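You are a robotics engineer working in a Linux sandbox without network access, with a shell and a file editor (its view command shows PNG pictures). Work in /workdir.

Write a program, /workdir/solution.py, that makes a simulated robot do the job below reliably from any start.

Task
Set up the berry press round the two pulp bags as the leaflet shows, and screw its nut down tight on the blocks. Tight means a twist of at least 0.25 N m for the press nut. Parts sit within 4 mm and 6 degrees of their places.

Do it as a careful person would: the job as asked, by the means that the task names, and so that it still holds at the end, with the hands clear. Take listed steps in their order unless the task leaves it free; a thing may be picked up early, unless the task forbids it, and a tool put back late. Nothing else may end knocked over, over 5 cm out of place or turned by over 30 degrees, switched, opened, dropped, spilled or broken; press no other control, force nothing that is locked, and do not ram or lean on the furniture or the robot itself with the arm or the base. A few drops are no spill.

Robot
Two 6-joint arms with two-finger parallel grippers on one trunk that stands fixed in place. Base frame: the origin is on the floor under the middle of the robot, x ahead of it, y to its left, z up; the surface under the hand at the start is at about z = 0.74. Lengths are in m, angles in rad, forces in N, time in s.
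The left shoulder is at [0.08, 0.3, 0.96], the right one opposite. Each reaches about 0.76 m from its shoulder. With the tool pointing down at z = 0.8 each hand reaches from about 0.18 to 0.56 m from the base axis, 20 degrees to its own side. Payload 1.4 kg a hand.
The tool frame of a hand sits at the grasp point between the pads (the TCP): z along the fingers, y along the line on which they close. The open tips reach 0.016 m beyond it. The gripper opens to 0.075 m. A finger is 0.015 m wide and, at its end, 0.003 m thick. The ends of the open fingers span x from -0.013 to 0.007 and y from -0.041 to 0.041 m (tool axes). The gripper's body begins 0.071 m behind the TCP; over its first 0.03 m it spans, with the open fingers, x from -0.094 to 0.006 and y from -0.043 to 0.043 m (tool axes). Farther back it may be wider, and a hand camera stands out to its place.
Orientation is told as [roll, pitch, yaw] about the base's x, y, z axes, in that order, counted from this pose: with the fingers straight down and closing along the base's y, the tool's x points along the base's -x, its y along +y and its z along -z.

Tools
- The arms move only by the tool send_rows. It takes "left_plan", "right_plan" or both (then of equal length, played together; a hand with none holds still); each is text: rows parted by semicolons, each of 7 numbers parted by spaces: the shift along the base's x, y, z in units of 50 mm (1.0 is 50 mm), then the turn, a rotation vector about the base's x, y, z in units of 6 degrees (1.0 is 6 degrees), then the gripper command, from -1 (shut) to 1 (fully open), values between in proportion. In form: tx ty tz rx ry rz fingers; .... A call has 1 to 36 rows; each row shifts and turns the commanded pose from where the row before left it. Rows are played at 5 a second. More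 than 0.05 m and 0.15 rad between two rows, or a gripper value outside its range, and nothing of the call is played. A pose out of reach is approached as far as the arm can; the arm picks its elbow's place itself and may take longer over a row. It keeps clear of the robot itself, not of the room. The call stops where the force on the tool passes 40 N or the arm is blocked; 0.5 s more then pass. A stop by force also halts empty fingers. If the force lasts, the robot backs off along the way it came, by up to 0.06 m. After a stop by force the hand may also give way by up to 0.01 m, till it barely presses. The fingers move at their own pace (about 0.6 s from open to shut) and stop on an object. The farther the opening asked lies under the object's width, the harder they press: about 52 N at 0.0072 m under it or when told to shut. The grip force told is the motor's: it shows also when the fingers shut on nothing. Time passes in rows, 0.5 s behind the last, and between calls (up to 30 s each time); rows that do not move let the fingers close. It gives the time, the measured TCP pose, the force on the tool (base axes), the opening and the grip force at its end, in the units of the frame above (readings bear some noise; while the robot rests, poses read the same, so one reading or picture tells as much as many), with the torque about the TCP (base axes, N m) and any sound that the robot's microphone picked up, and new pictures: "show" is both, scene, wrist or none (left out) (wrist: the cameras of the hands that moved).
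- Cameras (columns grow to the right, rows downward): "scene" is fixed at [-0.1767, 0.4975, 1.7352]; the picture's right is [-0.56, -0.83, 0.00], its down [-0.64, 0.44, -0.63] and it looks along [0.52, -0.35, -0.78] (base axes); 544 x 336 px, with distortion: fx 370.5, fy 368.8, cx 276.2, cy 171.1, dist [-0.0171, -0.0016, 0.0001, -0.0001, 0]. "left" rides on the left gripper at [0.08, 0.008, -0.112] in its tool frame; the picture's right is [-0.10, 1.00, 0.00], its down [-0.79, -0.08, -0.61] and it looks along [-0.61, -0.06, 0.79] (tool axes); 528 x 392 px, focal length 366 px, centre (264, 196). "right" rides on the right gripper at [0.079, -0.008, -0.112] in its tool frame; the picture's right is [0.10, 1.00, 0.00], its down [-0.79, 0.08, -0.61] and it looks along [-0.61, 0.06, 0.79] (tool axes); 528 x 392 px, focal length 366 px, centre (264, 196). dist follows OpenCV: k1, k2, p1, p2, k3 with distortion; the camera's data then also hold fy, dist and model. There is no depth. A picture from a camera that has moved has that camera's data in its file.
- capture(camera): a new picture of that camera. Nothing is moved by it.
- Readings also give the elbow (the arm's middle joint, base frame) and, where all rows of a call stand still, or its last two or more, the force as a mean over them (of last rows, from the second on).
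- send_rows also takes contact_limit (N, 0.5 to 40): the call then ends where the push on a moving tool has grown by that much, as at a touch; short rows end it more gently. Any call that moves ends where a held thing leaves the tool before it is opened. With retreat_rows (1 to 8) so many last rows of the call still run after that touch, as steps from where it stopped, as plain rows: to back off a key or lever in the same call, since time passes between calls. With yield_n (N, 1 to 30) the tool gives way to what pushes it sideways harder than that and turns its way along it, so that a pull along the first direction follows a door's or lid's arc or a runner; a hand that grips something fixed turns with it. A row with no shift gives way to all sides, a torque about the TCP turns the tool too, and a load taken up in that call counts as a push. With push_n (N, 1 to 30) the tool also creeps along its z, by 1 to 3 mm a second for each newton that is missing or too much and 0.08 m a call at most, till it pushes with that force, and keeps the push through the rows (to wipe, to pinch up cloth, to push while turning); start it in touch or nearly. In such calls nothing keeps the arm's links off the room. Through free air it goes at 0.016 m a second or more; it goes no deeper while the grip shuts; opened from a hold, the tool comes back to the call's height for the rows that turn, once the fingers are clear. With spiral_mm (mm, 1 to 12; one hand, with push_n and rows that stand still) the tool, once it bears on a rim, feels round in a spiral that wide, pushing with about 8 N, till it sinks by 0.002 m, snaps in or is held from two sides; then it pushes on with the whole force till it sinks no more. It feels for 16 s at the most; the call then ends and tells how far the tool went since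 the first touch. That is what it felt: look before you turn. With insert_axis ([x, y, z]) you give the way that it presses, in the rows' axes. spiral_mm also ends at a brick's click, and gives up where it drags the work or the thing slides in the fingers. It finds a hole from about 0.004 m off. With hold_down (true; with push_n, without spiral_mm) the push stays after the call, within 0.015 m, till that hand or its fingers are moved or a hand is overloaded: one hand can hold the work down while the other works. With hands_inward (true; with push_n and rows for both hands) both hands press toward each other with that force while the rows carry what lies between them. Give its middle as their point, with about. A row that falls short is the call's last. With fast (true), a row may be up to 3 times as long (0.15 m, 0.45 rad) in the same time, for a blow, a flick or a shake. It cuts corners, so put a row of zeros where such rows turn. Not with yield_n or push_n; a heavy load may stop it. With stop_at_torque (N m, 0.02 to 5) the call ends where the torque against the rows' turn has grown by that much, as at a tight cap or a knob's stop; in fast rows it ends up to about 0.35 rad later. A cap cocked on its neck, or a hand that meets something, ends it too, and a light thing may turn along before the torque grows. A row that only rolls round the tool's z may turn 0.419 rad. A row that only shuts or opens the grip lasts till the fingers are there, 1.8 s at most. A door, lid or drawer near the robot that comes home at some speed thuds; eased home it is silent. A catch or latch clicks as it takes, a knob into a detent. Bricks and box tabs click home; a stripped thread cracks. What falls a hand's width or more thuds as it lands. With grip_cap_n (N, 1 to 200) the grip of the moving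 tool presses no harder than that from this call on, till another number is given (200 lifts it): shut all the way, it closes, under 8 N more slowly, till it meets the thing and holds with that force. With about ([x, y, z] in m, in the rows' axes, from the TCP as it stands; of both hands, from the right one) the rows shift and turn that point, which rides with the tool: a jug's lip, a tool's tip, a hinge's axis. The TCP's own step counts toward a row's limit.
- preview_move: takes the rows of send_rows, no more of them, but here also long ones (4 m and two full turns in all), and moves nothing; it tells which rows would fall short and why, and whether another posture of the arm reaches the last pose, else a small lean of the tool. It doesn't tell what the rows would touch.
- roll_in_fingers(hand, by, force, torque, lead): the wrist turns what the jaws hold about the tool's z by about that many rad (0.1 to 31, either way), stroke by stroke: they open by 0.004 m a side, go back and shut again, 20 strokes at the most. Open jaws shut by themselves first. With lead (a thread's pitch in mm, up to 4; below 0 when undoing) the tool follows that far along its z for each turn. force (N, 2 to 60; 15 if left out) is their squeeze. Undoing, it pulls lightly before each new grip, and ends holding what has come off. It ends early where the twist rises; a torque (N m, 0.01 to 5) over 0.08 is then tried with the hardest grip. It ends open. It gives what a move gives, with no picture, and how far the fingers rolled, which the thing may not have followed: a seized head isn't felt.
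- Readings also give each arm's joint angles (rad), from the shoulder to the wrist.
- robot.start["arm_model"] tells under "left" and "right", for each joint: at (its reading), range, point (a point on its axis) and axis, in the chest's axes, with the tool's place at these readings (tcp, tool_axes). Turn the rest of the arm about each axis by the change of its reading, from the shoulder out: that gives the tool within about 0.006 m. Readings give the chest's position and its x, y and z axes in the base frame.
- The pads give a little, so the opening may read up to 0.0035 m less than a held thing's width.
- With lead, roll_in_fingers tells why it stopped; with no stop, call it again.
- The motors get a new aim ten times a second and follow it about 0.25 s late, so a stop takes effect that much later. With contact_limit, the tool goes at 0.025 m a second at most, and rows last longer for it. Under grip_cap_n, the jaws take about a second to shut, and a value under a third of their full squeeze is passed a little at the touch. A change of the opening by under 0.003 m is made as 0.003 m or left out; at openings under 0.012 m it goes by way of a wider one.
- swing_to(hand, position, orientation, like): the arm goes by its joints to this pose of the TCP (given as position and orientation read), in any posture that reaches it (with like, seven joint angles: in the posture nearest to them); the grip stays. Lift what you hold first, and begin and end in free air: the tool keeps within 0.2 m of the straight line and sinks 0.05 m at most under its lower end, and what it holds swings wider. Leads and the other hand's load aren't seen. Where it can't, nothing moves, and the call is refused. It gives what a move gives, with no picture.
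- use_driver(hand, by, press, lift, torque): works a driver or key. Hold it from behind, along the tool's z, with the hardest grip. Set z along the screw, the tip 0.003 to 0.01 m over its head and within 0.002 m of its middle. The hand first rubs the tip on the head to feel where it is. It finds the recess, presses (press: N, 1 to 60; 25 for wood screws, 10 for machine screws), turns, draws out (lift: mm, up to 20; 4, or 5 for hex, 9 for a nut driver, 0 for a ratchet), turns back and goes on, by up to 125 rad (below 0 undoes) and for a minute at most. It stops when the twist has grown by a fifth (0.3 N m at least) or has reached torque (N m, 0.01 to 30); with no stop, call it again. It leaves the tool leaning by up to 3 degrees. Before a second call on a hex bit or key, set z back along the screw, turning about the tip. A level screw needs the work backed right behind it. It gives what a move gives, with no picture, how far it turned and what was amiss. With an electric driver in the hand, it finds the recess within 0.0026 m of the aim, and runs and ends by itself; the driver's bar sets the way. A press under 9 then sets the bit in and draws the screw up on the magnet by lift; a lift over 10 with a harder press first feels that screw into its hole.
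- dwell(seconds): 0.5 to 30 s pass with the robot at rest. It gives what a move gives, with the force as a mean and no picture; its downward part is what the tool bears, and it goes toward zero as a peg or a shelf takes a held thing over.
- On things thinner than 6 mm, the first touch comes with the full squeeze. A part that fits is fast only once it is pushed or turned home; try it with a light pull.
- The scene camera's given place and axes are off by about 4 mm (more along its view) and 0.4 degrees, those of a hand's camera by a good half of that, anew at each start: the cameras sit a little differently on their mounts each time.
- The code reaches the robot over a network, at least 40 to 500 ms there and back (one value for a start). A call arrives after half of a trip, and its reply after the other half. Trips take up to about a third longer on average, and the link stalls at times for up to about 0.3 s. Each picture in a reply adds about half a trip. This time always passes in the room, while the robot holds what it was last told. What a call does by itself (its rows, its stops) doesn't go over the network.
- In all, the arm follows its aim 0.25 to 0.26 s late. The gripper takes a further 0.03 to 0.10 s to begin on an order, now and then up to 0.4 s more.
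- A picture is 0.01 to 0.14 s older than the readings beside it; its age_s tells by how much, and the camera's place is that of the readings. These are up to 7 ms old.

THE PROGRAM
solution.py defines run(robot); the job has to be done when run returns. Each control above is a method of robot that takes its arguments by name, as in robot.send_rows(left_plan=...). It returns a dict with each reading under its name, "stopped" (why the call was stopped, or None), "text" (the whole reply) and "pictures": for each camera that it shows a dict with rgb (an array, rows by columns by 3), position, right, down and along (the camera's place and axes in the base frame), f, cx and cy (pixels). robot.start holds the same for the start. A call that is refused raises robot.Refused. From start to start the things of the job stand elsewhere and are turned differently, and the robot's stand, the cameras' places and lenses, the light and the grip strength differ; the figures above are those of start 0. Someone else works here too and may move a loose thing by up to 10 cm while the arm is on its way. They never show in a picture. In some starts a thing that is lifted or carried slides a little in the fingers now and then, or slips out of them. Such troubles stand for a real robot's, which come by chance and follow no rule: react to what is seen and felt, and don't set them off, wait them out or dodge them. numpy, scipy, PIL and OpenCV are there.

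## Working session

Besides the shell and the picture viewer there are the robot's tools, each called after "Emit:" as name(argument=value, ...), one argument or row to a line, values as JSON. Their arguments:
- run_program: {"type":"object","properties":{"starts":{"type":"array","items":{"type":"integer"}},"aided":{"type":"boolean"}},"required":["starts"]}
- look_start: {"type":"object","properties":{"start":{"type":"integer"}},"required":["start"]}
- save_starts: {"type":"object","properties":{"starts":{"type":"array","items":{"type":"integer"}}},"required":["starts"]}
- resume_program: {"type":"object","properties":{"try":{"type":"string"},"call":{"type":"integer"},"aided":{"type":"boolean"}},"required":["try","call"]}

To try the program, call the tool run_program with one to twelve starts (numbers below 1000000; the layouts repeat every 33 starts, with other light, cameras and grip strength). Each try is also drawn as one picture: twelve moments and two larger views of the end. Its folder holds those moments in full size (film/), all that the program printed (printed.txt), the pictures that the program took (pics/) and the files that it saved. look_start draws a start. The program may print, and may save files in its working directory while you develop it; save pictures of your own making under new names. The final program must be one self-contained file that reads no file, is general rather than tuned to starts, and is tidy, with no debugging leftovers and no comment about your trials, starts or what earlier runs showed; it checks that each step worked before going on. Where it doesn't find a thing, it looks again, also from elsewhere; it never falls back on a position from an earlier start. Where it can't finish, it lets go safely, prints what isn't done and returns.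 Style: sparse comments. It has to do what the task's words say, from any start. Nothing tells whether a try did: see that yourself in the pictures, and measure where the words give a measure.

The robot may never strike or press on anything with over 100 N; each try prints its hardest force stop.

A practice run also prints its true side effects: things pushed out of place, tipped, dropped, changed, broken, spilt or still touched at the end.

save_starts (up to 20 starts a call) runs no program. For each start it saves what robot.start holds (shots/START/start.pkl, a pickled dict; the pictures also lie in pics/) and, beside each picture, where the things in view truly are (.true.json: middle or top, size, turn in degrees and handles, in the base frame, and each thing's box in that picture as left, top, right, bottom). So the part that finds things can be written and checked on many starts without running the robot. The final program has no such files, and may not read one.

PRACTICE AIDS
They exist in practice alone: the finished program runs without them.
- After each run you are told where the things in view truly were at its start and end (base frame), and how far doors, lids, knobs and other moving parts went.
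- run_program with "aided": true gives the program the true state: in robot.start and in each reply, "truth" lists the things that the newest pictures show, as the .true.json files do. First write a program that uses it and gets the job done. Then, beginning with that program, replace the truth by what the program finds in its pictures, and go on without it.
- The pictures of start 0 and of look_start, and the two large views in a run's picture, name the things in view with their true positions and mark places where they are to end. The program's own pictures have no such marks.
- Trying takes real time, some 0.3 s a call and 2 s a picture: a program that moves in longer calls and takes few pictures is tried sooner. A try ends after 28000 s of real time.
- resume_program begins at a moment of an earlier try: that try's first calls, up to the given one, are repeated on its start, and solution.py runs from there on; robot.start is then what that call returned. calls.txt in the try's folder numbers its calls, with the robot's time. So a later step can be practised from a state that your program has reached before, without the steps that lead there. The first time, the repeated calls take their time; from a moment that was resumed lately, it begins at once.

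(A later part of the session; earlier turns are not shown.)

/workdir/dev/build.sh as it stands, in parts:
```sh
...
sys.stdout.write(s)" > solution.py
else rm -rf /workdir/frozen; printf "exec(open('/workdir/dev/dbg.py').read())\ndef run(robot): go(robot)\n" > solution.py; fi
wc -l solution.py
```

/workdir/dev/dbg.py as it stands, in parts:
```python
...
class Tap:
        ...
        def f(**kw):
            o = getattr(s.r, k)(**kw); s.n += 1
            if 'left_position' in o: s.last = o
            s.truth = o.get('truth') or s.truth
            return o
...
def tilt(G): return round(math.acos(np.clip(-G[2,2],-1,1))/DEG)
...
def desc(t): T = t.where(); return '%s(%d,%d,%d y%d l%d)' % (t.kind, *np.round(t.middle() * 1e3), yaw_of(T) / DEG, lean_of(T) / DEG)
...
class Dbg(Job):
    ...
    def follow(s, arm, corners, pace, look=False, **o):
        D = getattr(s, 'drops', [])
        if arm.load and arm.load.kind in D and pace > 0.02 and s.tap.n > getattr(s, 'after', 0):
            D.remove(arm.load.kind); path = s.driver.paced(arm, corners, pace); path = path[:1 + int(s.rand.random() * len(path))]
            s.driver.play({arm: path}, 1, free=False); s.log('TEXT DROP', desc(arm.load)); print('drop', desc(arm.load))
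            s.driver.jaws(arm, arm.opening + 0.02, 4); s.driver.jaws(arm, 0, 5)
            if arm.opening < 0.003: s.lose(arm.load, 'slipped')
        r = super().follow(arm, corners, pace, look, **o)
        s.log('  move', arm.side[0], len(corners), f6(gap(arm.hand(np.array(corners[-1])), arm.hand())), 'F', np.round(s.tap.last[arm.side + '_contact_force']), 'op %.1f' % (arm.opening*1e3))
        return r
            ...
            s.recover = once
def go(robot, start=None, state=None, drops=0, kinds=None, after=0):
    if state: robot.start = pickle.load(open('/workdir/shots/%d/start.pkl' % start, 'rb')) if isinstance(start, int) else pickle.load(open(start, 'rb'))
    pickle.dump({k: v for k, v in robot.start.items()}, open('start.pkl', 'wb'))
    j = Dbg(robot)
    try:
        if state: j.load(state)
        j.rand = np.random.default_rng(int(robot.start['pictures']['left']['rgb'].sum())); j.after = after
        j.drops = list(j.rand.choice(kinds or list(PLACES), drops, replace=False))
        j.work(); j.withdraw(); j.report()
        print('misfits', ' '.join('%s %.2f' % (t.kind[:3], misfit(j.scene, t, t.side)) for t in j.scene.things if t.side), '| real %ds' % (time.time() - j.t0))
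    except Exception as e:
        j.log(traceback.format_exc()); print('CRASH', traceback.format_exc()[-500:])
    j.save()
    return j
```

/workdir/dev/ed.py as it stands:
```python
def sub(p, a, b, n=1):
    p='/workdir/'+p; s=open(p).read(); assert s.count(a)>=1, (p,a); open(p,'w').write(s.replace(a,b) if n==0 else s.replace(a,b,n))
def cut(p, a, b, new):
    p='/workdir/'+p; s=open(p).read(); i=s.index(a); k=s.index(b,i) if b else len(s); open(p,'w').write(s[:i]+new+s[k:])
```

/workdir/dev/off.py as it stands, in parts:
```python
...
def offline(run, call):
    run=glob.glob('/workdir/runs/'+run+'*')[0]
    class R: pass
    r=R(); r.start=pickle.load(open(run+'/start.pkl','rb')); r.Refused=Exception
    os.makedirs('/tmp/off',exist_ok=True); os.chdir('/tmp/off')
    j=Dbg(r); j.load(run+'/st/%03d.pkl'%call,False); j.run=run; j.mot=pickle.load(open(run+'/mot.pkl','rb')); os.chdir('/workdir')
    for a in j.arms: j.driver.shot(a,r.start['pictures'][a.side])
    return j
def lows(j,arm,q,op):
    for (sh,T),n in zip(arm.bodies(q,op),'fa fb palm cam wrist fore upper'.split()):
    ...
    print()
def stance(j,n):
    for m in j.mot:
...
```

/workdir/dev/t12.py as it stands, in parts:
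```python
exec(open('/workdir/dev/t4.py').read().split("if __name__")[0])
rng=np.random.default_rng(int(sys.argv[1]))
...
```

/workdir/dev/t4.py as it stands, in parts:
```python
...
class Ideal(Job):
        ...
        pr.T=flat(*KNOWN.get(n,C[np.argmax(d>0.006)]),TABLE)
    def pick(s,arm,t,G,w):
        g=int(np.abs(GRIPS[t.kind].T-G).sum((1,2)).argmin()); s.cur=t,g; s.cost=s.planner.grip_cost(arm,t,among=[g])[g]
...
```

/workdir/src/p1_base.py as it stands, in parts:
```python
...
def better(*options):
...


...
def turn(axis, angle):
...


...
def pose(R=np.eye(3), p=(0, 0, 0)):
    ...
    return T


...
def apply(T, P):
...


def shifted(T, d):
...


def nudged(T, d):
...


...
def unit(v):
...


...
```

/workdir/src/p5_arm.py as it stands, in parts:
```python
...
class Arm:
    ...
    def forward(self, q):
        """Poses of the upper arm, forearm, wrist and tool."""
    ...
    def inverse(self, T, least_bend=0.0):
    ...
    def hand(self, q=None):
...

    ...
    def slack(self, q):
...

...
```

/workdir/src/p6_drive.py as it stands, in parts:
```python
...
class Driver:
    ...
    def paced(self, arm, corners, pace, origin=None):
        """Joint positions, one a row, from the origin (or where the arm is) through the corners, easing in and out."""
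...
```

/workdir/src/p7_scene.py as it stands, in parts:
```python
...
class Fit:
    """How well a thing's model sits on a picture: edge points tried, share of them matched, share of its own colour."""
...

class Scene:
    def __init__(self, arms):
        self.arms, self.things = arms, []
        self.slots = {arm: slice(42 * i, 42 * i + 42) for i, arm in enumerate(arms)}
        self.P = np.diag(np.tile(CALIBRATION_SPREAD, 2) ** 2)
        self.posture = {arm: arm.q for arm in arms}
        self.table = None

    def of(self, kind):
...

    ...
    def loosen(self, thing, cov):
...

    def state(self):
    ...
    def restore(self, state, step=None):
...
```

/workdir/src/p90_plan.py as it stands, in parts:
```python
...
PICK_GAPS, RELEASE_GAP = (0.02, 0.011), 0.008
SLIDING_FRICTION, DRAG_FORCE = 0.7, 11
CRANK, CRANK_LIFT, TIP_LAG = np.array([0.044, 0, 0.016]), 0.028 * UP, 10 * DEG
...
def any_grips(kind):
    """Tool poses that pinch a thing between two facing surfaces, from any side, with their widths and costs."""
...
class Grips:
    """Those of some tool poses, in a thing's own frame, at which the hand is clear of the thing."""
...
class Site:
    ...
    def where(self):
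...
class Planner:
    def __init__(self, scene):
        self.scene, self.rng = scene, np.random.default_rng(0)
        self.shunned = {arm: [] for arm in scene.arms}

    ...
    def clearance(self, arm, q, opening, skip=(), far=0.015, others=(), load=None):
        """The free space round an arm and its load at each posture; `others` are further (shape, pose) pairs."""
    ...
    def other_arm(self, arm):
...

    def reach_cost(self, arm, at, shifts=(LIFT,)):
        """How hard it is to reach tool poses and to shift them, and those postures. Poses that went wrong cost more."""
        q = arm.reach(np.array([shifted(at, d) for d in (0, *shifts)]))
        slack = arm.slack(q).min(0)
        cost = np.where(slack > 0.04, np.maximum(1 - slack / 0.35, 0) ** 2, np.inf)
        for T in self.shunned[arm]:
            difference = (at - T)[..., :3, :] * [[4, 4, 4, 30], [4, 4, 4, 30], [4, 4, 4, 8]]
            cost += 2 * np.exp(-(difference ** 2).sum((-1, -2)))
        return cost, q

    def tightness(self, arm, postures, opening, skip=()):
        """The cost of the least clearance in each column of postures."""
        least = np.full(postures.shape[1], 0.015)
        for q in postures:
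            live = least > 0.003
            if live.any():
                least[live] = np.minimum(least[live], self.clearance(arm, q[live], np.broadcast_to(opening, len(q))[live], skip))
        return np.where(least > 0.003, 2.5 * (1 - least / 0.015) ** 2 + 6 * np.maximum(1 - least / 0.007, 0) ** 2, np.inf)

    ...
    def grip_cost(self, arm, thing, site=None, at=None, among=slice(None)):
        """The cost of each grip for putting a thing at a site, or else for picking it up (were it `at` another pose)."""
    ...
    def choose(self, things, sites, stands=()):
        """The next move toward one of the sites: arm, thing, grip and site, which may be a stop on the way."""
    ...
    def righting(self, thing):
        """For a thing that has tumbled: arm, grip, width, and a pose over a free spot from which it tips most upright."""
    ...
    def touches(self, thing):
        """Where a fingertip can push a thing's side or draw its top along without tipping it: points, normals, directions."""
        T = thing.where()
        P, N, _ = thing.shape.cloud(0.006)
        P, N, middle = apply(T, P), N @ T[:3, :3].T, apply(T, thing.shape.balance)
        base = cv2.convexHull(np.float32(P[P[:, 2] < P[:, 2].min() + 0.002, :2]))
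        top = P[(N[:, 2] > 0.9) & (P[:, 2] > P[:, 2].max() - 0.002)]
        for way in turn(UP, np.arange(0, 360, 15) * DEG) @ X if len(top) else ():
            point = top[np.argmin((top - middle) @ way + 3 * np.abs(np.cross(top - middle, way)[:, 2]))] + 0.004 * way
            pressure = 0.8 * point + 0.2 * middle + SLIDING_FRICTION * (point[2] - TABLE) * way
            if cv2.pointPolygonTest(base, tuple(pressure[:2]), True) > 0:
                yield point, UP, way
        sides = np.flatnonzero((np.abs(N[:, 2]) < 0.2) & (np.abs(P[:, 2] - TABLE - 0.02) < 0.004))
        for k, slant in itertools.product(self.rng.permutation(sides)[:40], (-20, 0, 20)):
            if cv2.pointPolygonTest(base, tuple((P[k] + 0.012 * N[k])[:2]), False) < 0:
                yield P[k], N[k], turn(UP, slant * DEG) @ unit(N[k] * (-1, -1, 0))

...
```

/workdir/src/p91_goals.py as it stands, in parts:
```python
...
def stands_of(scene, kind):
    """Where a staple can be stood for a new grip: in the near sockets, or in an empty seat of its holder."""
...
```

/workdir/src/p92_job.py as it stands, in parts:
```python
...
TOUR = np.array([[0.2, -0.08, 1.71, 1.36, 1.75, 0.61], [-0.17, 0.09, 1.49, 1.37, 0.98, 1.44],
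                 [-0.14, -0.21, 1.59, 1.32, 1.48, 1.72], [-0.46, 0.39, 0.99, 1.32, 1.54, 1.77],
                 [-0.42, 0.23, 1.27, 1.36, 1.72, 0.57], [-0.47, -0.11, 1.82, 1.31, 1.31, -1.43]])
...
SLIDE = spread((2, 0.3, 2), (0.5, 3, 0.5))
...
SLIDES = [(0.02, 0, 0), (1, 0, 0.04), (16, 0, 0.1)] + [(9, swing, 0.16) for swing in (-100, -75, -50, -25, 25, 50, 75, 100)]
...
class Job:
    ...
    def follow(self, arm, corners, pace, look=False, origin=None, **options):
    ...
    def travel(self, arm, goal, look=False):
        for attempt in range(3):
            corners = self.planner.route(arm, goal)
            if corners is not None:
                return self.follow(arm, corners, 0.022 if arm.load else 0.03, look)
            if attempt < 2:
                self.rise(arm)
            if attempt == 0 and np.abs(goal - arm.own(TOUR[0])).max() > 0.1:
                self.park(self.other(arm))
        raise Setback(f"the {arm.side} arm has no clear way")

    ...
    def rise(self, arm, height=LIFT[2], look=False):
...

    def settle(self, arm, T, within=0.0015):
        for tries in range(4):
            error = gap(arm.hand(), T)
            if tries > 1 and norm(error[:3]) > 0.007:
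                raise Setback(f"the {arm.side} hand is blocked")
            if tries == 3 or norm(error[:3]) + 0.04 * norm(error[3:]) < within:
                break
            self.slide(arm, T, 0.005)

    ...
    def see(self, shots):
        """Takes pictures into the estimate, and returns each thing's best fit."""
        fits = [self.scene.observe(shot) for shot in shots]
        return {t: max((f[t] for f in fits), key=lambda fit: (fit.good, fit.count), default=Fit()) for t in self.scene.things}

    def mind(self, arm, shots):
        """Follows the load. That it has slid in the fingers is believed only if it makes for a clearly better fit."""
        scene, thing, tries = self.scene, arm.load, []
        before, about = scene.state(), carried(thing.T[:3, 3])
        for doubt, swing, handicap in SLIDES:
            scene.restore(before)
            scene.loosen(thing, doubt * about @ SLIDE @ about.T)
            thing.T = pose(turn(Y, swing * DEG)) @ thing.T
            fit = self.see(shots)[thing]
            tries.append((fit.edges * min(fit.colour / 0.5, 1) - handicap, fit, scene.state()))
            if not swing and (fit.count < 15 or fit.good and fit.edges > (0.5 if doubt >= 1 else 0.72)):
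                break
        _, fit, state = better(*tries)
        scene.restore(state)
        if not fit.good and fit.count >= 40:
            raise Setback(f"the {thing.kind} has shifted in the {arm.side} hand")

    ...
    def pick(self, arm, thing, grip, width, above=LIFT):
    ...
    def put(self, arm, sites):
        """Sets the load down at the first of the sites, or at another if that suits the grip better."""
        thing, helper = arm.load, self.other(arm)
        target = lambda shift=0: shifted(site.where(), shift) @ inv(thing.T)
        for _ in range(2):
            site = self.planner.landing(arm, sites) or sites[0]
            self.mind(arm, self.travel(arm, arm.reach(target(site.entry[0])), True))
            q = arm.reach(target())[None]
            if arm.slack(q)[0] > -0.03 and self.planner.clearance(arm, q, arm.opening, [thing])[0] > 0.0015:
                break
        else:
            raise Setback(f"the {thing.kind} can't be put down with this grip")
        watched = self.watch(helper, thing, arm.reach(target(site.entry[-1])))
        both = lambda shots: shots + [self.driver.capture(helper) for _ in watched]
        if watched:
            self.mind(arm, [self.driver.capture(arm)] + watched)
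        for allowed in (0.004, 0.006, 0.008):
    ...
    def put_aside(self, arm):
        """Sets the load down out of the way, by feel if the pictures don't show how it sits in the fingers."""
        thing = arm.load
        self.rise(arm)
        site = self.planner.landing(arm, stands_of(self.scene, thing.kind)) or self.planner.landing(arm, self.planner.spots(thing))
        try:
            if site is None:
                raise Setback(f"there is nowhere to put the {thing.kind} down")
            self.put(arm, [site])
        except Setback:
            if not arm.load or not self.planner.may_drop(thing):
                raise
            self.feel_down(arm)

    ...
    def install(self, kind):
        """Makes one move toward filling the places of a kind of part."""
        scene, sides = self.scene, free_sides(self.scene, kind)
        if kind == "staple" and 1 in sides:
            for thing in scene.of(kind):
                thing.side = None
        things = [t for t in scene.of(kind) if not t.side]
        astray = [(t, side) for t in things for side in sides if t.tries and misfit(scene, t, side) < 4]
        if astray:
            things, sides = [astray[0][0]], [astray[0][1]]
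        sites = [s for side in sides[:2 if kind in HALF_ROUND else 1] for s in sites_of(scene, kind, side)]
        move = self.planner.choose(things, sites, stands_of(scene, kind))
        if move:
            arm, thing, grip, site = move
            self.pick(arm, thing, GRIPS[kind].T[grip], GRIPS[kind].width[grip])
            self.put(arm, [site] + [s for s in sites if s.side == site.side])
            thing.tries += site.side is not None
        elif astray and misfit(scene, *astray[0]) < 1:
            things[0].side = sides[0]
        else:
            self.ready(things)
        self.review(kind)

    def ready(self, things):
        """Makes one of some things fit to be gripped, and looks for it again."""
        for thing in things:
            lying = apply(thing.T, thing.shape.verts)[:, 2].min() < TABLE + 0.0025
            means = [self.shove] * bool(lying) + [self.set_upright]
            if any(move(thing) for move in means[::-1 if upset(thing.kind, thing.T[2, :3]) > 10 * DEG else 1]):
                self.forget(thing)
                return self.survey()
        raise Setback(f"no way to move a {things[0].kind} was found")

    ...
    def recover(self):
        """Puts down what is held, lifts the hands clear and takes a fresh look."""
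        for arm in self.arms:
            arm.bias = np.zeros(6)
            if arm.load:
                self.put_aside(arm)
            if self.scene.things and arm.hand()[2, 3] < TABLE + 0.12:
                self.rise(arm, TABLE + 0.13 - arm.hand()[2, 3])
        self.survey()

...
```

```bash
cd /workdir && export OMP_NUM_THREADS=1 OPENBLAS_NUM_THREADS=1; cat > /tmp/b.py <<'EOF'
exec(open('/workdir/dev/off.py').read())
j=offline('033_start215',466); a=j.arms[1]
for m in j.mot:
    if m['side']=='right' and 470<=m['n']<=477:
        print(m['n'],'q',m['q'],'cmd',m['cmd'][-1],'F',m['F'],'tip',apply(a.hand(m['q']),TIP))
        if m['n'] in(471,473,477): lows(j,a,m['q'],0.0)
print(a.limits.T)
im=cv2.imread(j.run+'/film.png'); cv2.imwrite('v/a.png',im[600:])
EOF
python3 /tmp/b.py
```

```text
470 q [ 0.315  1.202  1.116 -0.202  1.318 -1.776] cmd [ 0.313  1.216  1.097 -0.173  1.325 -1.777] F [-5.8, -2.25, 3.1] tip [ 0.736 -0.09   0.791]
471 q [ 0.318  1.301  1.075 -0.258  1.318 -1.776] cmd [ 0.316  1.316  1.054 -0.243  1.323 -1.771] F [-8.35, -3.01, 4.52] tip [ 0.736 -0.088  0.753]
fa low 10.6 near 1.1 staple | fb low 12.7 near 3.3 staple | palm low 20.8 near 16.3 press | cam low 74.9 near 50.0 press | wrist low 97.9 near 20.6 half | fore low 124.7 near 31.4 half | upper low 169.0 near 19.4 None | 
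472 q [ 0.317  1.321  1.079 -0.288  1.316 -1.767] cmd [ 0.315  1.358  1.07  -0.081  1.322 -1.72 ] F [-4.63, -1.61, 14.08] tip [ 0.735 -0.088  0.744]
473 q [ 0.315  1.248  1.269 -0.393  1.379 -1.877] cmd [ 0.069  0.922  2.094 -0.653  1.131 -1.894] F [-3.7, 8.4, 6.8] tip [ 0.717 -0.106  0.741]
fa low -1.8 near 10.7 staple | fb low 0.4 near 10.2 staple | palm low 0.5 near 1.7 press | cam low 69.9 near 50.0 press | wrist low 82.9 near 22.2 half | fore low 112.8 near 33.3 half | upper low 167.8 near 18.2 None | 
474 q [ 0.321  1.243  1.28  -0.413  1.383 -1.882] cmd [ 0.315  0.956  1.309 -0.137  1.379 -1.877] F [22.5, 8.3, 0.0] tip [ 0.717 -0.103  0.745]
475 q [ 0.322  1.24   1.278 -0.403  1.386 -1.892] cmd [ 0.321  0.956  1.322 -0.163  1.383 -1.882] F [24.1, 8.6, -2.5] tip [ 0.717 -0.103  0.746]
476 q [ 0.322  1.24   1.276 -0.397  1.387 -1.9  ] cmd [ 0.322  0.957  1.317 -0.155  1.386 -1.892] F [21.7, 8.2, -3.1] tip [ 0.717 -0.102  0.746]
477 q [ 0.324  1.239  1.273 -0.39   1.39  -1.905] cmd [ 0.322  0.958  1.314 -0.15   1.387 -1.9  ] F [22.6, 7.9, -2.2] tip [ 0.716 -0.102  0.746]
fa low 2.6 near 9.2 staple | fb low 2.5 near 8.8 staple | palm low 2.7 near 1.3 press | cam low 74.2 near 50.0 press | wrist low 86.0 near 17.9 half | fore low 115.8 near 30.1 half | upper low 167.7 near 17.9 None | 
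[[-2.583 -1.536  0.51  -1.536  0.25  -2.059]
 [ 3.019  2.059  3.054  1.536  2.892  2.059]]
```

View /workdir/v/a.png

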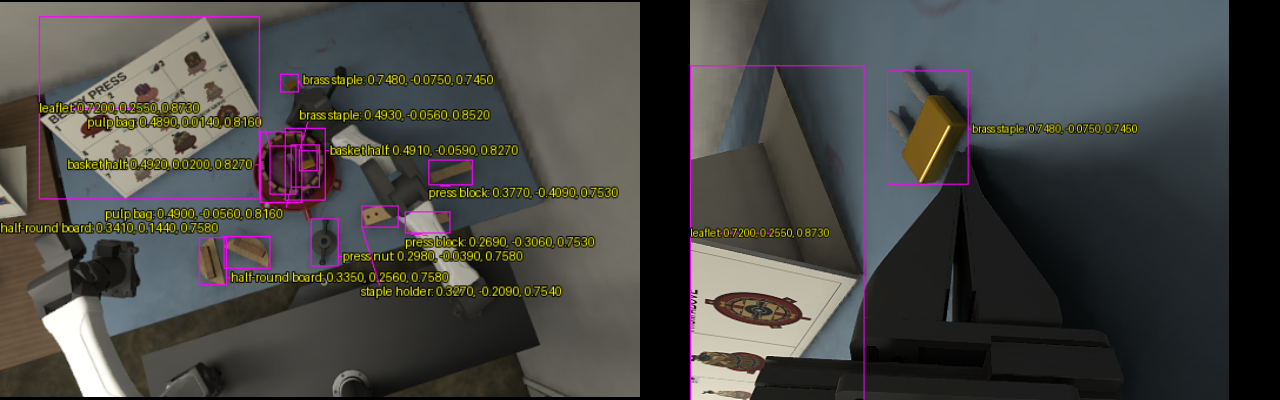

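```bash
cd /workdir && cat > /tmp/e.py <<'EOF'
exec(open('/workdir/dev/ed.py').read())
sub('src/p7_scene.py', '''class Scene:''', '''def pooled(fits):
    """One Fit for several pictures. It is good if any of them is."""
    counts = np.array([fit.count for fit in fits])
    total = Fit(counts.sum(), *np.average([(fit.edges, fit.colour) for fit in fits], 0, counts)) if counts.any() else Fit()
    if any(fit.good for fit in fits):
        total.good, total.gone, total.bad = True, False, False
    return total


class Scene:''')
sub('src/p92_job.py', '''each thing's best fit."""''', '''each thing's fit."""''')
sub('src/p92_job.py', '''max((f[t] for f in fits), key=lambda fit: (fit.good, fit.count), default=Fit())''', '''pooled([f[t] for f in fits])''')
cut('src/p92_job.py', '''        for doubt, swing, handicap in SLIDES:''', '''        _, fit, state = better''', '''        for doubt, swing, handicap in SLIDES:
            if swing and (tries[0][1].count < 40 or better(*tries[:3])[0] > 0.4):
                break
            scene.restore(before)
            scene.loosen(thing, doubt * about @ SLIDE @ about.T)
            thing.T = pose(turn(Y, swing * DEG)) @ thing.T
            fit = self.see(shots)[thing]
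            tries.append((fit.edges * min(fit.colour / 0.5, 1) - handicap * max(70 / (fit.count + 1), 1), fit, scene.state()))
            if not swing and (fit.count < 15 or fit.good and fit.edges > (0.5 if doubt >= 1 else 0.72)):
                break
''')
sub('src/p90_plan.py', '''    def reach_cost(self''', '''    def way_out(self, arm):
        """A short straight move that frees a hand, upward if nothing is in the way."""
        ways = unit(np.vstack([UP, UP + self.rng.normal(size=(120, 3))]))
        q = arm.inverse(shifted(arm.forward(arm.q)[3], np.array([0.006, 0.014, 0.025, 0.04])[:, None, None] * ways), LEAST_BEND + 0.04)
        q = np.clip(q, arm.limits[:, 0] + 0.02, arm.limits[:, 1] - 0.02)
        free = np.array([self.clearance(arm, step, arm.opening, (), 0.008, self.other_arm(arm), arm.load) for step in q])
        return q[:, np.argmax(free.sum(0) + 2 * free.min(0) + 0.15 * arm.forward(q[-1])[3][:, 2, 3])]

    def reach_cost(self''')
sub('src/p92_job.py', '''            if attempt < 2:
                self.rise(arm)
''', '''            if attempt < 2:
                self.get_clear(arm)
''')
sub('src/p92_job.py', '''    def settle(self''', '''    def get_clear(self, arm):
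        self.follow(arm, self.planner.way_out(arm), 0.01, free=False)

    def settle(self''')
sub('src/p92_job.py', '''            if self.scene.things and arm.hand()[2, 3] < TABLE + 0.12:
                self.rise(arm, TABLE + 0.13 - arm.hand()[2, 3])
''', '''            for _ in range(4):
                if self.scene.table is not None and arm.hand()[2, 3] < TABLE + 0.12:
                    self.get_clear(arm)
''')
sub('src/p92_job.py', '''        thing = arm.load
        self.rise(arm)
''', '''        thing = arm.load
        self.get_clear(arm)
''')
cut('src/p90_plan.py', '''        for way in turn(UP, np.arange(0, 360, 15)''', '''        sides = np.flatnonzero''', '''        within = lambda outline, point, margin=0: cv2.pointPolygonTest(outline, tuple(point[:2]), True) > margin
        for way in turn(UP, np.arange(0, 360, 15) * DEG) @ X if len(top) > 3 else ():
            points = [top.mean(0) - back * way for back in np.arange(0, 0.04, 0.002)]
            firm = [point for point in points if within(cv2.convexHull(np.float32(top[:, :2])), point, 0.004)
                    and within(base, 0.8 * point + 0.2 * middle + SLIDING_FRICTION * (point[2] - TABLE) * way)]
            yield from ((point, UP, way) for point in firm[:1])
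''')
sub('src/p90_plan.py', '''np.abs(P[:, 2] - TABLE - 0.02) < 0.004))''', '''np.abs(P[:, 2] - min(TABLE + 0.02, P[:, 2].max() - 0.003)) < 0.004))''')
sub('src/p90_plan.py', '''if cv2.pointPolygonTest(base, tuple((P[k] + 0.012 * N[k])[:2]), False) < 0:''', '''if not within(base, P[k] + 0.012 * N[k]):''')
sub('src/p90_plan.py', '''        self.shunned = {arm''', '''        self.margin, self.shunned = MARGINS[0], {arm''')
sub('src/p90_plan.py', '''live = least > 0.003''', '''live = least > self.margin''')
sub('src/p90_plan.py', '''np.where(least > 0.003, 2.5''', '''np.where(least > self.margin, 2.5''')
sub('src/p90_plan.py', '''SLIDING_FRICTION, ''', '''MARGINS = 0.003, 0.0013
SLIDING_FRICTION, ''')
sub('src/p92_job.py', '''        move = self.planner.choose(things, sites, stands_of(scene, kind))
        if move:
''', '''        for self.planner.margin in MARGINS:
            move = self.planner.choose(things, sites, stands_of(scene, kind))
            if move:
                break
        if move:
''')
sub('src/p92_job.py', '''        for thing in things:
            lying''', '''        for self.planner.margin, thing in itertools.product(MARGINS, things):
            lying''')
sub('src/p92_job.py', '''[thing])[0] > 0.0015:''', '''[thing])[0] > self.planner.margin / 2:''')
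sub('dev/t4.py','def pick(s,arm,t,G,w):','def pick(s,arm,t,G,w,*a):')
EOF
python3 /tmp/e.py; export OMP_NUM_THREADS=1 OPENBLAS_NUM_THREADS=1; cat > /tmp/b.py <<'EOF'
exec(open('/workdir/dev/off.py').read())
j=offline('033_start215',466); p=j.planner; a=j.arms[1]
stance(j,477); a.opening=0.0; q=p.way_out(a); print('out',gap(a.hand(),a.hand(q[-1]))); lows(j,a,q[-1],0.0)
j=offline('033_start215',162); p=j.planner
for a in j.arms: a.q=a.own(TOUR[0])
for t in j.scene.of('staple'):
  for p.margin in MARGINS:
    t0=time.time(); n=[int(np.isfinite(p.grip_cost(a,t)).sum()) for a in j.arms]
    r=p.righting(t); print(desc(t),p.margin,n,r and (r[0].side,r[2],tilt(t.T@r[1])),'%.0fs'%(time.time()-t0))
EOF
python3 /tmp/b.py & (KINDS="bag half staple" python3 dev/t4.py 0 2;  KINDS="bag half staple" python3 dev/t4.py 10 2); wait
```

```text
2 [ 0.59 -0.02] bagL49(3,0) bag~R7(0,0) bagR49(2,1) halL35(1,0) hal~R49(1,0) halR35(1,0) sta+1.4R52(2,2) staR24(1,0) 18s
out [ 0.021 -0.016  0.029  0.003  0.001 -0.   ]
fa low 31.8 near 24.7 staple | fb low 31.9 near 27.0 staple | palm low 32.0 near 29.8 press | cam low 103.3 near 50.0 press | wrist low 115.4 near 38.3 half | fore low 142.7 near 50.0 press | upper low 167.2 near 17.3 None | 
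staple(490,-60,852 y91 l91) 0.003 [0, 0] None 5s
staple(490,-60,852 y91 l91) 0.0013 [0, 0] None 4s
staple(696,-25,743 y-97 l86) 0.003 [0, 0] None 8s
staple(696,-25,743 y-97 l86) 0.0013 [0, 0] None 7s
2 [ 0.59 -0.02] bagL49(3,0) bag~R7(0,0) bagR49(2,1) halL42(1,0) hal~R56(2,0) halR35(1,0) sta+2.2R52(2,3) staR28(2,0) 16s
```

```bash
cd /workdir && export OMP_NUM_THREADS=1 OPENBLAS_NUM_THREADS=1; cat > /tmp/b.py <<'EOF'
exec(open('/workdir/dev/off.py').read())
j=offline('033_start215',162); p=j.planner
for a in j.arms: a.q=a.own(TOUR[0])
t=j.scene.of('staple')[0]
for name,G in (('upright',GRIPS['staple']),('any',Grips('staple',any_grips('staple'),(0,BACK_OFF/3,BACK_OFF)))):
  for a in j.arms:
    tools=t.T@G.T; c,q=p.reach_cost(a,tools,[tools[:,:3,:3]@BACK_OFF,LIFT]); ok=np.flatnonzero(np.isfinite(c))
    for g in (0.011,0.006):
        cl=p.clearance(a,q[0][ok],G.width[ok]+g,[t]); o=np.argsort(-cl)[:4]
        print(name,a.side,len(G.T),len(ok),g,[(round(cl[k]*1e3,1),int(G.width[ok[k]]*1e3),tilt(tools[ok[k]])) for k in o])
    k=ok[o[0]]; lows(j,a,q[0][k],G.width[k]+0.011); print(np.round(apply(tools[k],np.array([0,0,.016]))*1e3))
EOF
python3 /tmp/b.py | sed 's/np.float64//g; s/| cam.*//'
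```

```text
upright left 1438 290 0.011 [((0.8), 33, 47), ((0.7), 33, 39), ((0.6), 33, 39), ((0.6), 33, 59)]
upright left 1438 290 0.006 [((0.7), 33, 59), ((0.7), 33, 71), ((0.7), 33, 83), ((0.6), 33, 87)]
fa low 106.6 near 2.3 half | fb low 105.6 near 0.6 half | palm low 150.9 near 22.7 half 
[478. -60. 853.]
upright right 1438 349 0.011 [((0.8), 33, 47), ((0.7), 33, 19), ((0.7), 33, 39), ((0.6), 33, 39)]
upright right 1438 349 0.006 [((0.7), 33, 59), ((0.7), 33, 27), ((0.7), 33, 71), ((0.7), 33, 83)]
fa low 106.6 near 2.3 half | fb low 105.6 near 0.6 half | palm low 150.9 near 22.7 half 
[478. -60. 853.]
any left 2622 216 0.011 [((0.7), 33, 62), ((0.6), 33, 50), ((0.6), 4, 58), ((0.6), 43, 64)]
any left 2622 216 0.006 [((0.7), 33, 50), ((0.7), 43, 64), ((0.6), 10, 91), ((0.6), 4, 61)]
fa low 106.8 near 2.8 bag | fb low 105.8 near 0.6 half | palm low 161.9 near 30.1 half 
[479. -60. 852.]
any right 2622 115 0.011 [((1.1), 4, 22), ((0.9), 18, 35), ((0.7), 33, 62), ((0.7), 33, 16)]
any right 2622 115 0.006 [((1.1), 33, 7), ((1.0), 33, 16), ((1.0), 18, 35), ((0.8), 33, 15)]
fa low 108.5 near 0.5 press | fb low 107.6 near 0.6 half | palm low 193.6 near 6.7 press 
[471. -60. 849.]
```

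```bash
cd /workdir && python3 - <<'EOF'
import glob,re
for f in sorted(glob.glob('runs/*/log.txt')):
    L=open(f).read().split('\n'); pick=None; kinds=[]
    for i,l in enumerate(L):
        if ' PICK ' in l: pick=l; kinds.append(l.split()[3][:3]); moves=0
        if 'held thing left' in l:
            fg=next((x for x in L[i:i+8] if 'FORGET' in x),'')
            print(f.split('/')[1],'pick#%d'%len(kinds),pick.split()[0],pick.split()[3],'->',l.split()[0],re.search(r'row \d+',l).group(),fg.split()[3] if fg else '')
EOF
```

```text
023_start33 pick#12 c185 board(294,174,759 -> c190 row 7 board(298,176,800
023_start64 pick#4 c65 half(508,-347,787 -> c71 row 8 half(534,-250,886
023_start64 pick#14 c265 nut(370,-20,758 -> c271 row 9 nut(383,-20,994
024_start21 pick#6 c141 half(523,-81,827 -> c178 row 9 half(540,-89,827
024_start66 pick#11 c199 board(309,183,758 -> c207 row 6 board(392,217,924
025_start66 pick#4 c68 bag(492,189,771 -> c75 row 4 bag(503,163,863
026_start100 pick#4 c66 half(592,-334,788 -> c77 row 6 half(548,-322,948
026_start105 pick#7 c131 staple(336,18,766 -> c140 row 7 staple(346,30,863
026_start112 pick#11 c189 board(340,215,758 -> c195 row 7 board(373,195,899
033_start200 pick#4 c66 bag(594,-57,816 -> c71 row 9 bag(607,-51,917
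033_start200 pick#17 c376 staple(518,-23,857 -> c381 row 6 staple(520,-21,936
033_start217 pick#4 c59 bag(545,-341,765 -> c71 row 10 
```

```bash
cd /workdir && cat > /tmp/e.py <<'EOF'
exec(open('/workdir/dev/ed.py').read())
sub('dev/dbg.py', '''path = path[:1 + int(s.rand.random() * len(path))]
''', '''path = path[:s.rand.integers(5, 12)]
            for _ in range(40):
                q = arm.inverse(nudged(arm.forward(path[-1])[3], np.r_[0, 0, 0.03, s.rand.normal(0, 0.55, 3)]))
                if arm.slack(q) > 0.05 and s.planner.clearance(arm, np.linspace(path[-1], q, 8)[1:], arm.opening + 0.02, (), 0.015, s.planner.other_arm(arm), arm.load).min() > 0.012:
                    path = np.vstack([path, s.driver.paced(arm, [q], 0.03, path[-1])]); break
''')
sub('dev/dbg.py', '''kinds=None, after=0):''', '''kinds=None, after=0, screw=True):''')
sub('dev/dbg.py', '''j.after = after''', '''j.after = after; j.tight = not screw''')
EOF
python3 /tmp/e.py; cat > solution.py <<'EOF'
exec(open('/workdir/dev/dbg.py').read())
def run(robot): go(robot,drops=3,kinds=['half','board','nut','bag','staple'],screw=False)
EOF
```

```text
(no output)
```

Emit:
run_program(
  starts=[218,221,222,223,226,227],
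)

```text
start 218: the program ran to its end; ended at 1604 s after 426 calls; force stops 0; side effects: press nut was dropped, not set down; press staple0 was dropped, not set down; press bag1 was dropped, not set down; picture: runs/034_start218/film.png
truly, at the start (base frame, m): pulp bag middle [0.49, -0.115, 0.771], turned 116.0 degrees; basket half middle [0.713, -0.258, 0.787], turned 96.0 degrees; brass staple middle [0.315, -0.169, 0.766], turned -87.0 degrees; half-round board middle [0.41, 0.232, 0.758], turned 91.0 degrees; press block middle [0.339, -0.33, 0.753], turned -73.0 degrees; pulp bag middle [0.557, 0.189, 0.771], turned -102.0 degrees; basket half middle [0.47, 0.422, 0.787], turned -176.0 degrees; half-round board middle [0.341, 0.431, 0.758], turned 151.0 degrees; press block middle [0.555, -0.288, 0.753], turned 97.0 degrees; press nut middle [0.299, 0.108, 0.758], turned 146.0 degrees; staple holder middle [0.313, -0.136, 0.754], turned -87.0 degrees; leaflet middle [0.784, 0.268, 0.873], turned -83.0 degrees
truly, at the end (base frame, m): basket half middle [0.491, -0.009, 0.827], turned -90.0 degrees; brass staple middle [0.408, 0.03, 0.857], turned 91.0 degrees; half-round board middle [0.492, 0.065, 0.865], turned 90.0 degrees; press block middle [0.513, 0.03, 0.896], turned -89.0 degrees; pulp bag middle [0.49, -0.004, 0.816], turned -88.0 degrees; basket half middle [0.492, 0.07, 0.827], turned 90.0 degrees; brass staple middle [0.574, 0.03, 0.857], turned -90.0 degrees; half-round board middle [0.49, -0.007, 0.865], turned -90.0 degrees; press block middle [0.466, 0.031, 0.896], turned -90.0 degrees; press nut middle [0.49, 0.03, 0.938], turned 135.0 degrees; staple holder middle [0.317, -0.134, 0.754], turned -86.0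 degrees
drop bag(576,185,1044 y-100 l40)
Setback: the bag slipped.
Setback: the half slipped from the right hand.
drop staple(298,-144,963 y-45 l36)
Setback: the staple slipped.
Setback: the board slipped from the left hand.
drop nut(295,111,943 y-72 l24)
Setback: the nut slipped.
The press is set up and its nut is tight.
misfits bag 0.48 boa 0.52 blo 0.29 blo 0.29 sta 0.14 bag 0.66 hal 0.35 hal 0.39 sta 0.20 boa 0.22 nut 0.09 | real 2043s

start 221: the program ran to its end; ended at 1428 s after 444 calls; force stops 0; side effects: press staple1 was dropped, not set down; press board1 was dropped, not set down; press half1 was dropped, not set down; picture: runs/034_start221/film.png
truly, at the start (base frame, m): pulp bag middle [0.44, -0.15, 0.771], turned -165.0 degrees; basket half middle [0.617, -0.297, 0.787], turned 105.0 degrees; half-round board middle [0.363, 0.21, 0.758], turned 77.0 degrees; press block middle [0.355, -0.428, 0.753], turned 71.0 degrees; pulp bag middle [0.577, 0.22, 0.771], turned 85.0 degrees; basket half middle [0.564, 0.374, 0.787], turned 106.0 degrees; brass staple middle [0.344, -0.143, 0.766], turned -104.0 degrees; half-round board middle [0.398, 0.404, 0.758], turned 161.0 degrees; press block middle [0.463, -0.307, 0.753], turned -76.0 degrees; press nut middle [0.369, 0.083, 0.758], turned 130.0 degrees; staple holder middle [0.336, -0.175, 0.754], turned -104.0 degrees; leaflet middle [0.817, 0.3, 0.873], turned -84.0 degrees
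truly, at the end (base frame, m): pulp bag middle [0.539, -0.006, 0.816], turned -89.0 degrees; basket half middle [0.54, 0.069, 0.827], turned 89.0 degrees; brass staple middle [0.623, 0.028, 0.857], turned -91.0 degrees; half-round board middle [0.542, -0.006, 0.865], turned -90.0 degrees; press block middle [0.516, 0.031, 0.896], turned -90.0 degrees; basket half middle [0.539, -0.011, 0.827], turned -90.0 degrees; brass staple middle [0.455, 0.03, 0.857], turned -91.0 degrees; half-round board middle [0.54, 0.066, 0.865], turned 90.0 degrees; press block middle [0.565, 0.03, 0.896], turned 90.0 degrees; press nut middle [0.54, 0.03, 0.938], turned 135.0 degrees; staple holder middle [0.335, -0.176, 0.754], turned -103.0 degrees
Setback: the staple is not where it was.
Setback: the bag is not where it was.
drop half(559,232,943 y83 l33)
Setback: the half slipped.
drop staple(459,-91,928 y69 l22)
Setback: the staple slipped.
drop board(441,355,921 y156 l9)
Setback: the board slipped.
Setback: the left hand is blocked.
The press is set up and its nut is tight.
misfits bag 0.45 boa 0.51 blo 0.41 blo 0.55 nut 0.22 sta 0.27 bag 0.46 hal 0.22 hal 0.47 sta 0.47 boa 0.15 | real 1733s

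start 222: the program ran to its end; ended at 351 s after 84 calls; force stops 0; side effects: none; picture: runs/034_start222/film.png
truly, at the start (base frame, m): pulp bag middle [0.627, -0.189, 0.771], turned 112.0 degrees; basket half middle [0.443, -0.31, 0.787], turned 163.0 degrees; brass staple middle [0.281, -0.187, 0.766], turned -98.0 degrees; half-round board middle [0.32, 0.167, 0.758], turned -44.0 degrees; press block middle [0.268, -0.325, 0.753], turned -86.0 degrees; pulp bag middle [0.48, 0.232, 0.771], turned -67.0 degrees; basket half middle [0.527, 0.382, 0.787], turned 97.0 degrees; brass staple middle [0.29, -0.121, 0.766], turned -98.0 degrees; half-round board middle [0.343, 0.404, 0.758], turned -34.0 degrees; press block middle [0.404, -0.164, 0.753], turned -170.0 degrees; press nut middle [0.315, 0.015, 0.758], turned 81.0 degrees; staple holder middle [0.285, -0.154, 0.754], turned -98.0 degrees; leaflet middle [0.769, 0.186, 0.873], turned -85.0 degrees
truly, at the end (base frame, m): pulp bag middle [0.49, -0.006, 0.816], turned -89.0 degrees; basket half middle [0.443, -0.31, 0.787], turned 163.0 degrees; brass staple middle [0.281, -0.187, 0.766], turned -98.0 degrees; half-round board middle [0.32, 0.167, 0.758], turned -44.0 degrees; press block middle [0.268, -0.325, 0.753], turned -86.0 degrees; pulp bag middle [0.488, 0.069, 0.811], turned 4.0 degrees; basket half middle [0.527, 0.382, 0.787], turned 97.0 degrees; brass staple middle [0.29, -0.121, 0.766], turned -98.0 degrees; half-round board middle [0.343, 0.404, 0.758], turned -34.0 degrees; press block middle [0.404, -0.164, 0.753], turned -170.0 degrees; press nut middle [0.315, 0.015, 0.758], turned 81.0 degrees; staple holder middle [0.285, -0.154, 0.754], turned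 -98.0 degrees
drop bag(492,113,963 y-153 l25)
Setback: the bag slipped.
Setback: no way to move a bag was found.
Setback: no way to move a bag was found.
Setback: no way to move a bag was found.
Not done: a bag is not in its place; a half is not in its place; a half is not in its place; a staple is not in its place; a staple is not in its place; a board is not in its place; a board is not in its place; a block is not in its place; a block is not in its place; a nut is not in its place.
misfits bag 0.39 | real 448s

start 223: the program ran to its end; ended at 2102 s after 461 calls; force stops 0; side effects: press nut is still touched; press nut was dropped, not set down; press staple1 was dropped, not set down; picture: runs/034_start223/film.png
truly, at the start (base frame, m): pulp bag middle [0.415, -0.197, 0.771], turned -108.0 degrees; basket half middle [0.571, -0.392, 0.787], turned -26.0 degrees; brass staple middle [0.295, -0.247, 0.766], turned -93.0 degrees; half-round board middle [0.314, 0.238, 0.758], turned -165.0 degrees; press block middle [0.286, -0.379, 0.753], turned -77.0 degrees; pulp bag middle [0.615, -0.102, 0.771], turned 93.0 degrees; basket half middle [0.504, 0.299, 0.787], turned 63.0 degrees; brass staple middle [0.299, -0.181, 0.766], turned -93.0 degrees; half-round board middle [0.471, 0.161, 0.758], turned -109.0 degrees; press block middle [0.421, -0.408, 0.753], turned -84.0 degrees; press nut middle [0.328, -0.025, 0.758], turned 28.0 degrees; staple holder middle [0.297, -0.214, 0.754], turned -93.0 degrees; leaflet middle [0.766, 0.276, 0.873], turned -77.0 degrees
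truly, at the end (base frame, m): basket half middle [0.49, -0.06, 0.827], turned -90.0 degrees; brass staple middle [0.573, -0.021, 0.857], turned -90.0 degrees; half-round board middle [0.491, -0.057, 0.865], turned -90.0 degrees; press block middle [0.513, -0.02, 0.896], turned -90.0 degrees; pulp bag middle [0.49, -0.056, 0.816], turned -89.0 degrees; basket half middle [0.49, 0.019, 0.827], turned 90.0 degrees; brass staple middle [0.407, -0.021, 0.857], turned 89.0 degrees; half-round board middle [0.49, 0.017, 0.865], turned 90.0 degrees; press block middle [0.467, -0.02, 0.896], turned 90.0 degrees; staple holder middle [0.297, -0.214, 0.754], turned -93.0 degrees
drop bag(484,-110,893 y-67 l67)
Setback: the bag slipped.
drop staple(355,-87,925 y52 l27)
Setback: the staple slipped.
drop nut(339,-18,944 y1 l16)
Setback: the nut slipped.
Setback: not found: nut.
Setback: not found: nut.
Setback: not found: nut.
Not done: a nut is not in its place.
misfits bag 0.45 boa 0.31 boa 0.26 blo 0.20 blo 0.27 sta 0.17 bag 0.39 hal 0.13 hal 0.17 sta 0.20 | real 2837s

start 226: the program ran to its end; ended at 1197 s after 382 calls; force stops 0; side effects: none; picture: runs/034_start226/film.png
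truly, at the start (base frame, m): pulp bag middle [0.601, -0.21, 0.771], turned -32.0 degrees; basket half middle [0.385, -0.25, 0.787], turned 21.0 degrees; brass staple middle [0.284, -0.279, 0.766], turned -89.0 degrees; half-round board middle [0.315, 0.155, 0.758], turned 85.0 degrees; press block middle [0.268, -0.454, 0.753], turned -109.0 degrees; pulp bag middle [0.508, 0.124, 0.771], turned 66.0 degrees; basket half middle [0.538, 0.307, 0.787], turned 19.0 degrees; brass staple middle [0.283, -0.213, 0.766], turned -89.0 degrees; half-round board middle [0.341, 0.281, 0.758], turned 14.0 degrees; press block middle [0.519, -0.401, 0.753], turned -17.0 degrees; press nut middle [0.322, -0.012, 0.758], turned -35.0 degrees; staple holder middle [0.283, -0.246, 0.754], turned -89.0 degrees; leaflet middle [0.774, 0.146, 0.873], turned -82.0 degrees
truly, at the end (base frame, m): pulp bag middle [0.488, -0.106, 0.816], turned -88.0 degrees; basket half middle [0.49, -0.11, 0.827], turned -89.0 degrees; brass staple middle [0.407, -0.072, 0.857], turned -96.0 degrees; half-round board middle [0.489, -0.106, 0.865], turned -90.0 degrees; press block middle [0.514, -0.07, 0.896], turned 89.0 degrees; basket half middle [0.492, -0.031, 0.827], turned 90.0 degrees; half-round board middle [0.491, -0.034, 0.865], turned 92.0 degrees; press block middle [0.466, -0.069, 0.896], turned 89.0 degrees; press nut middle [0.49, -0.07, 0.938], turned 30.0 degrees; staple holder middle [0.284, -0.246, 0.754], turned -88.0 degrees
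drop bag(495,12,883 y89 l16)
Setback: the bag slipped.
drop half(420,-256,882 y-20 l29)
Setback: the half slipped.
Setback: the board slipped from the left hand.
drop nut(380,-19,954 y163 l28)
Setback: the nut slipped.
The press is set up and its nut is tight.
misfits bag 0.58 boa 0.31 blo 0.19 sta 0.35 sta 0.43 bag 0.63 blo 0.28 hal 0.45 hal 0.14 boa 0.42 nut 0.05 | real 1462s

start 227: the program ran to its end; ended at 1680 s after 344 calls; force stops 0; side effects: press board0 on the floor; picture: runs/034_start227/film.png
truly, at the start (base frame, m): pulp bag middle [0.546, -0.184, 0.771], turned 69.0 degrees; basket half middle [0.495, -0.394, 0.787], turned -129.0 degrees; brass staple middle [0.342, -0.254, 0.766], turned -88.0 degrees; half-round board middle [0.344, 0.173, 0.758], turned -60.0 degrees; press block middle [0.319, -0.424, 0.753], turned 52.0 degrees; pulp bag middle [0.546, 0.17, 0.771], turned -78.0 degrees; basket half middle [0.472, 0.335, 0.787], turned -96.0 degrees; brass staple middle [0.339, -0.189, 0.766], turned -88.0 degrees; half-round board middle [0.304, 0.349, 0.758], turned -21.0 degrees; press block middle [0.415, -0.228, 0.753], turned 84.0 degrees; press nut middle [0.341, -0.023, 0.758], turned 80.0 degrees; staple holder middle [0.341, -0.221, 0.754], turned -88.0 degrees; leaflet middle [0.747, 0.306, 0.873], turned -85.0 degrees
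truly, at the end (base frame, m): pulp bag middle [0.485, 0.013, 0.816], turned 92.0 degrees; basket half middle [0.491, -0.061, 0.827], turned -89.0 degrees; brass staple middle [0.407, -0.022, 0.857], turned -91.0 degrees; press block middle [0.319, -0.424, 0.753], turned 52.0 degrees; pulp bag middle [0.491, -0.057, 0.816], turned -89.0 degrees; basket half middle [0.49, 0.018, 0.827], turned 91.0 degrees; brass staple middle [0.575, -0.021, 0.857], turned -90.0 degrees; half-round board middle [0.304, 0.349, 0.758], turned -21.0 degrees; press block middle [0.415, -0.228, 0.753], turned 84.0 degrees; press nut middle [0.341, -0.023, 0.758], turned 80.0 degrees; staple holder middle [0.344, -0.221, 0.754], turned -88.0 degrees
drop staple(425,-199,901 y-62 l24)
Setback: the staple slipped.
drop board(423,38,974 y-83 l18)
Setback: the board slipped.
Setback: not found: board.
Setback: not found: board.
Setback: not found: board.
Not done: a board is not in its place; a board is not in its place; a block is not in its place; a block is not in its place; a nut is not in its place.
misfits bag 0.46 bag 1.35 sta 0.21 hal 0.36 hal 0.30 sta 0.36 | real 2076s
```

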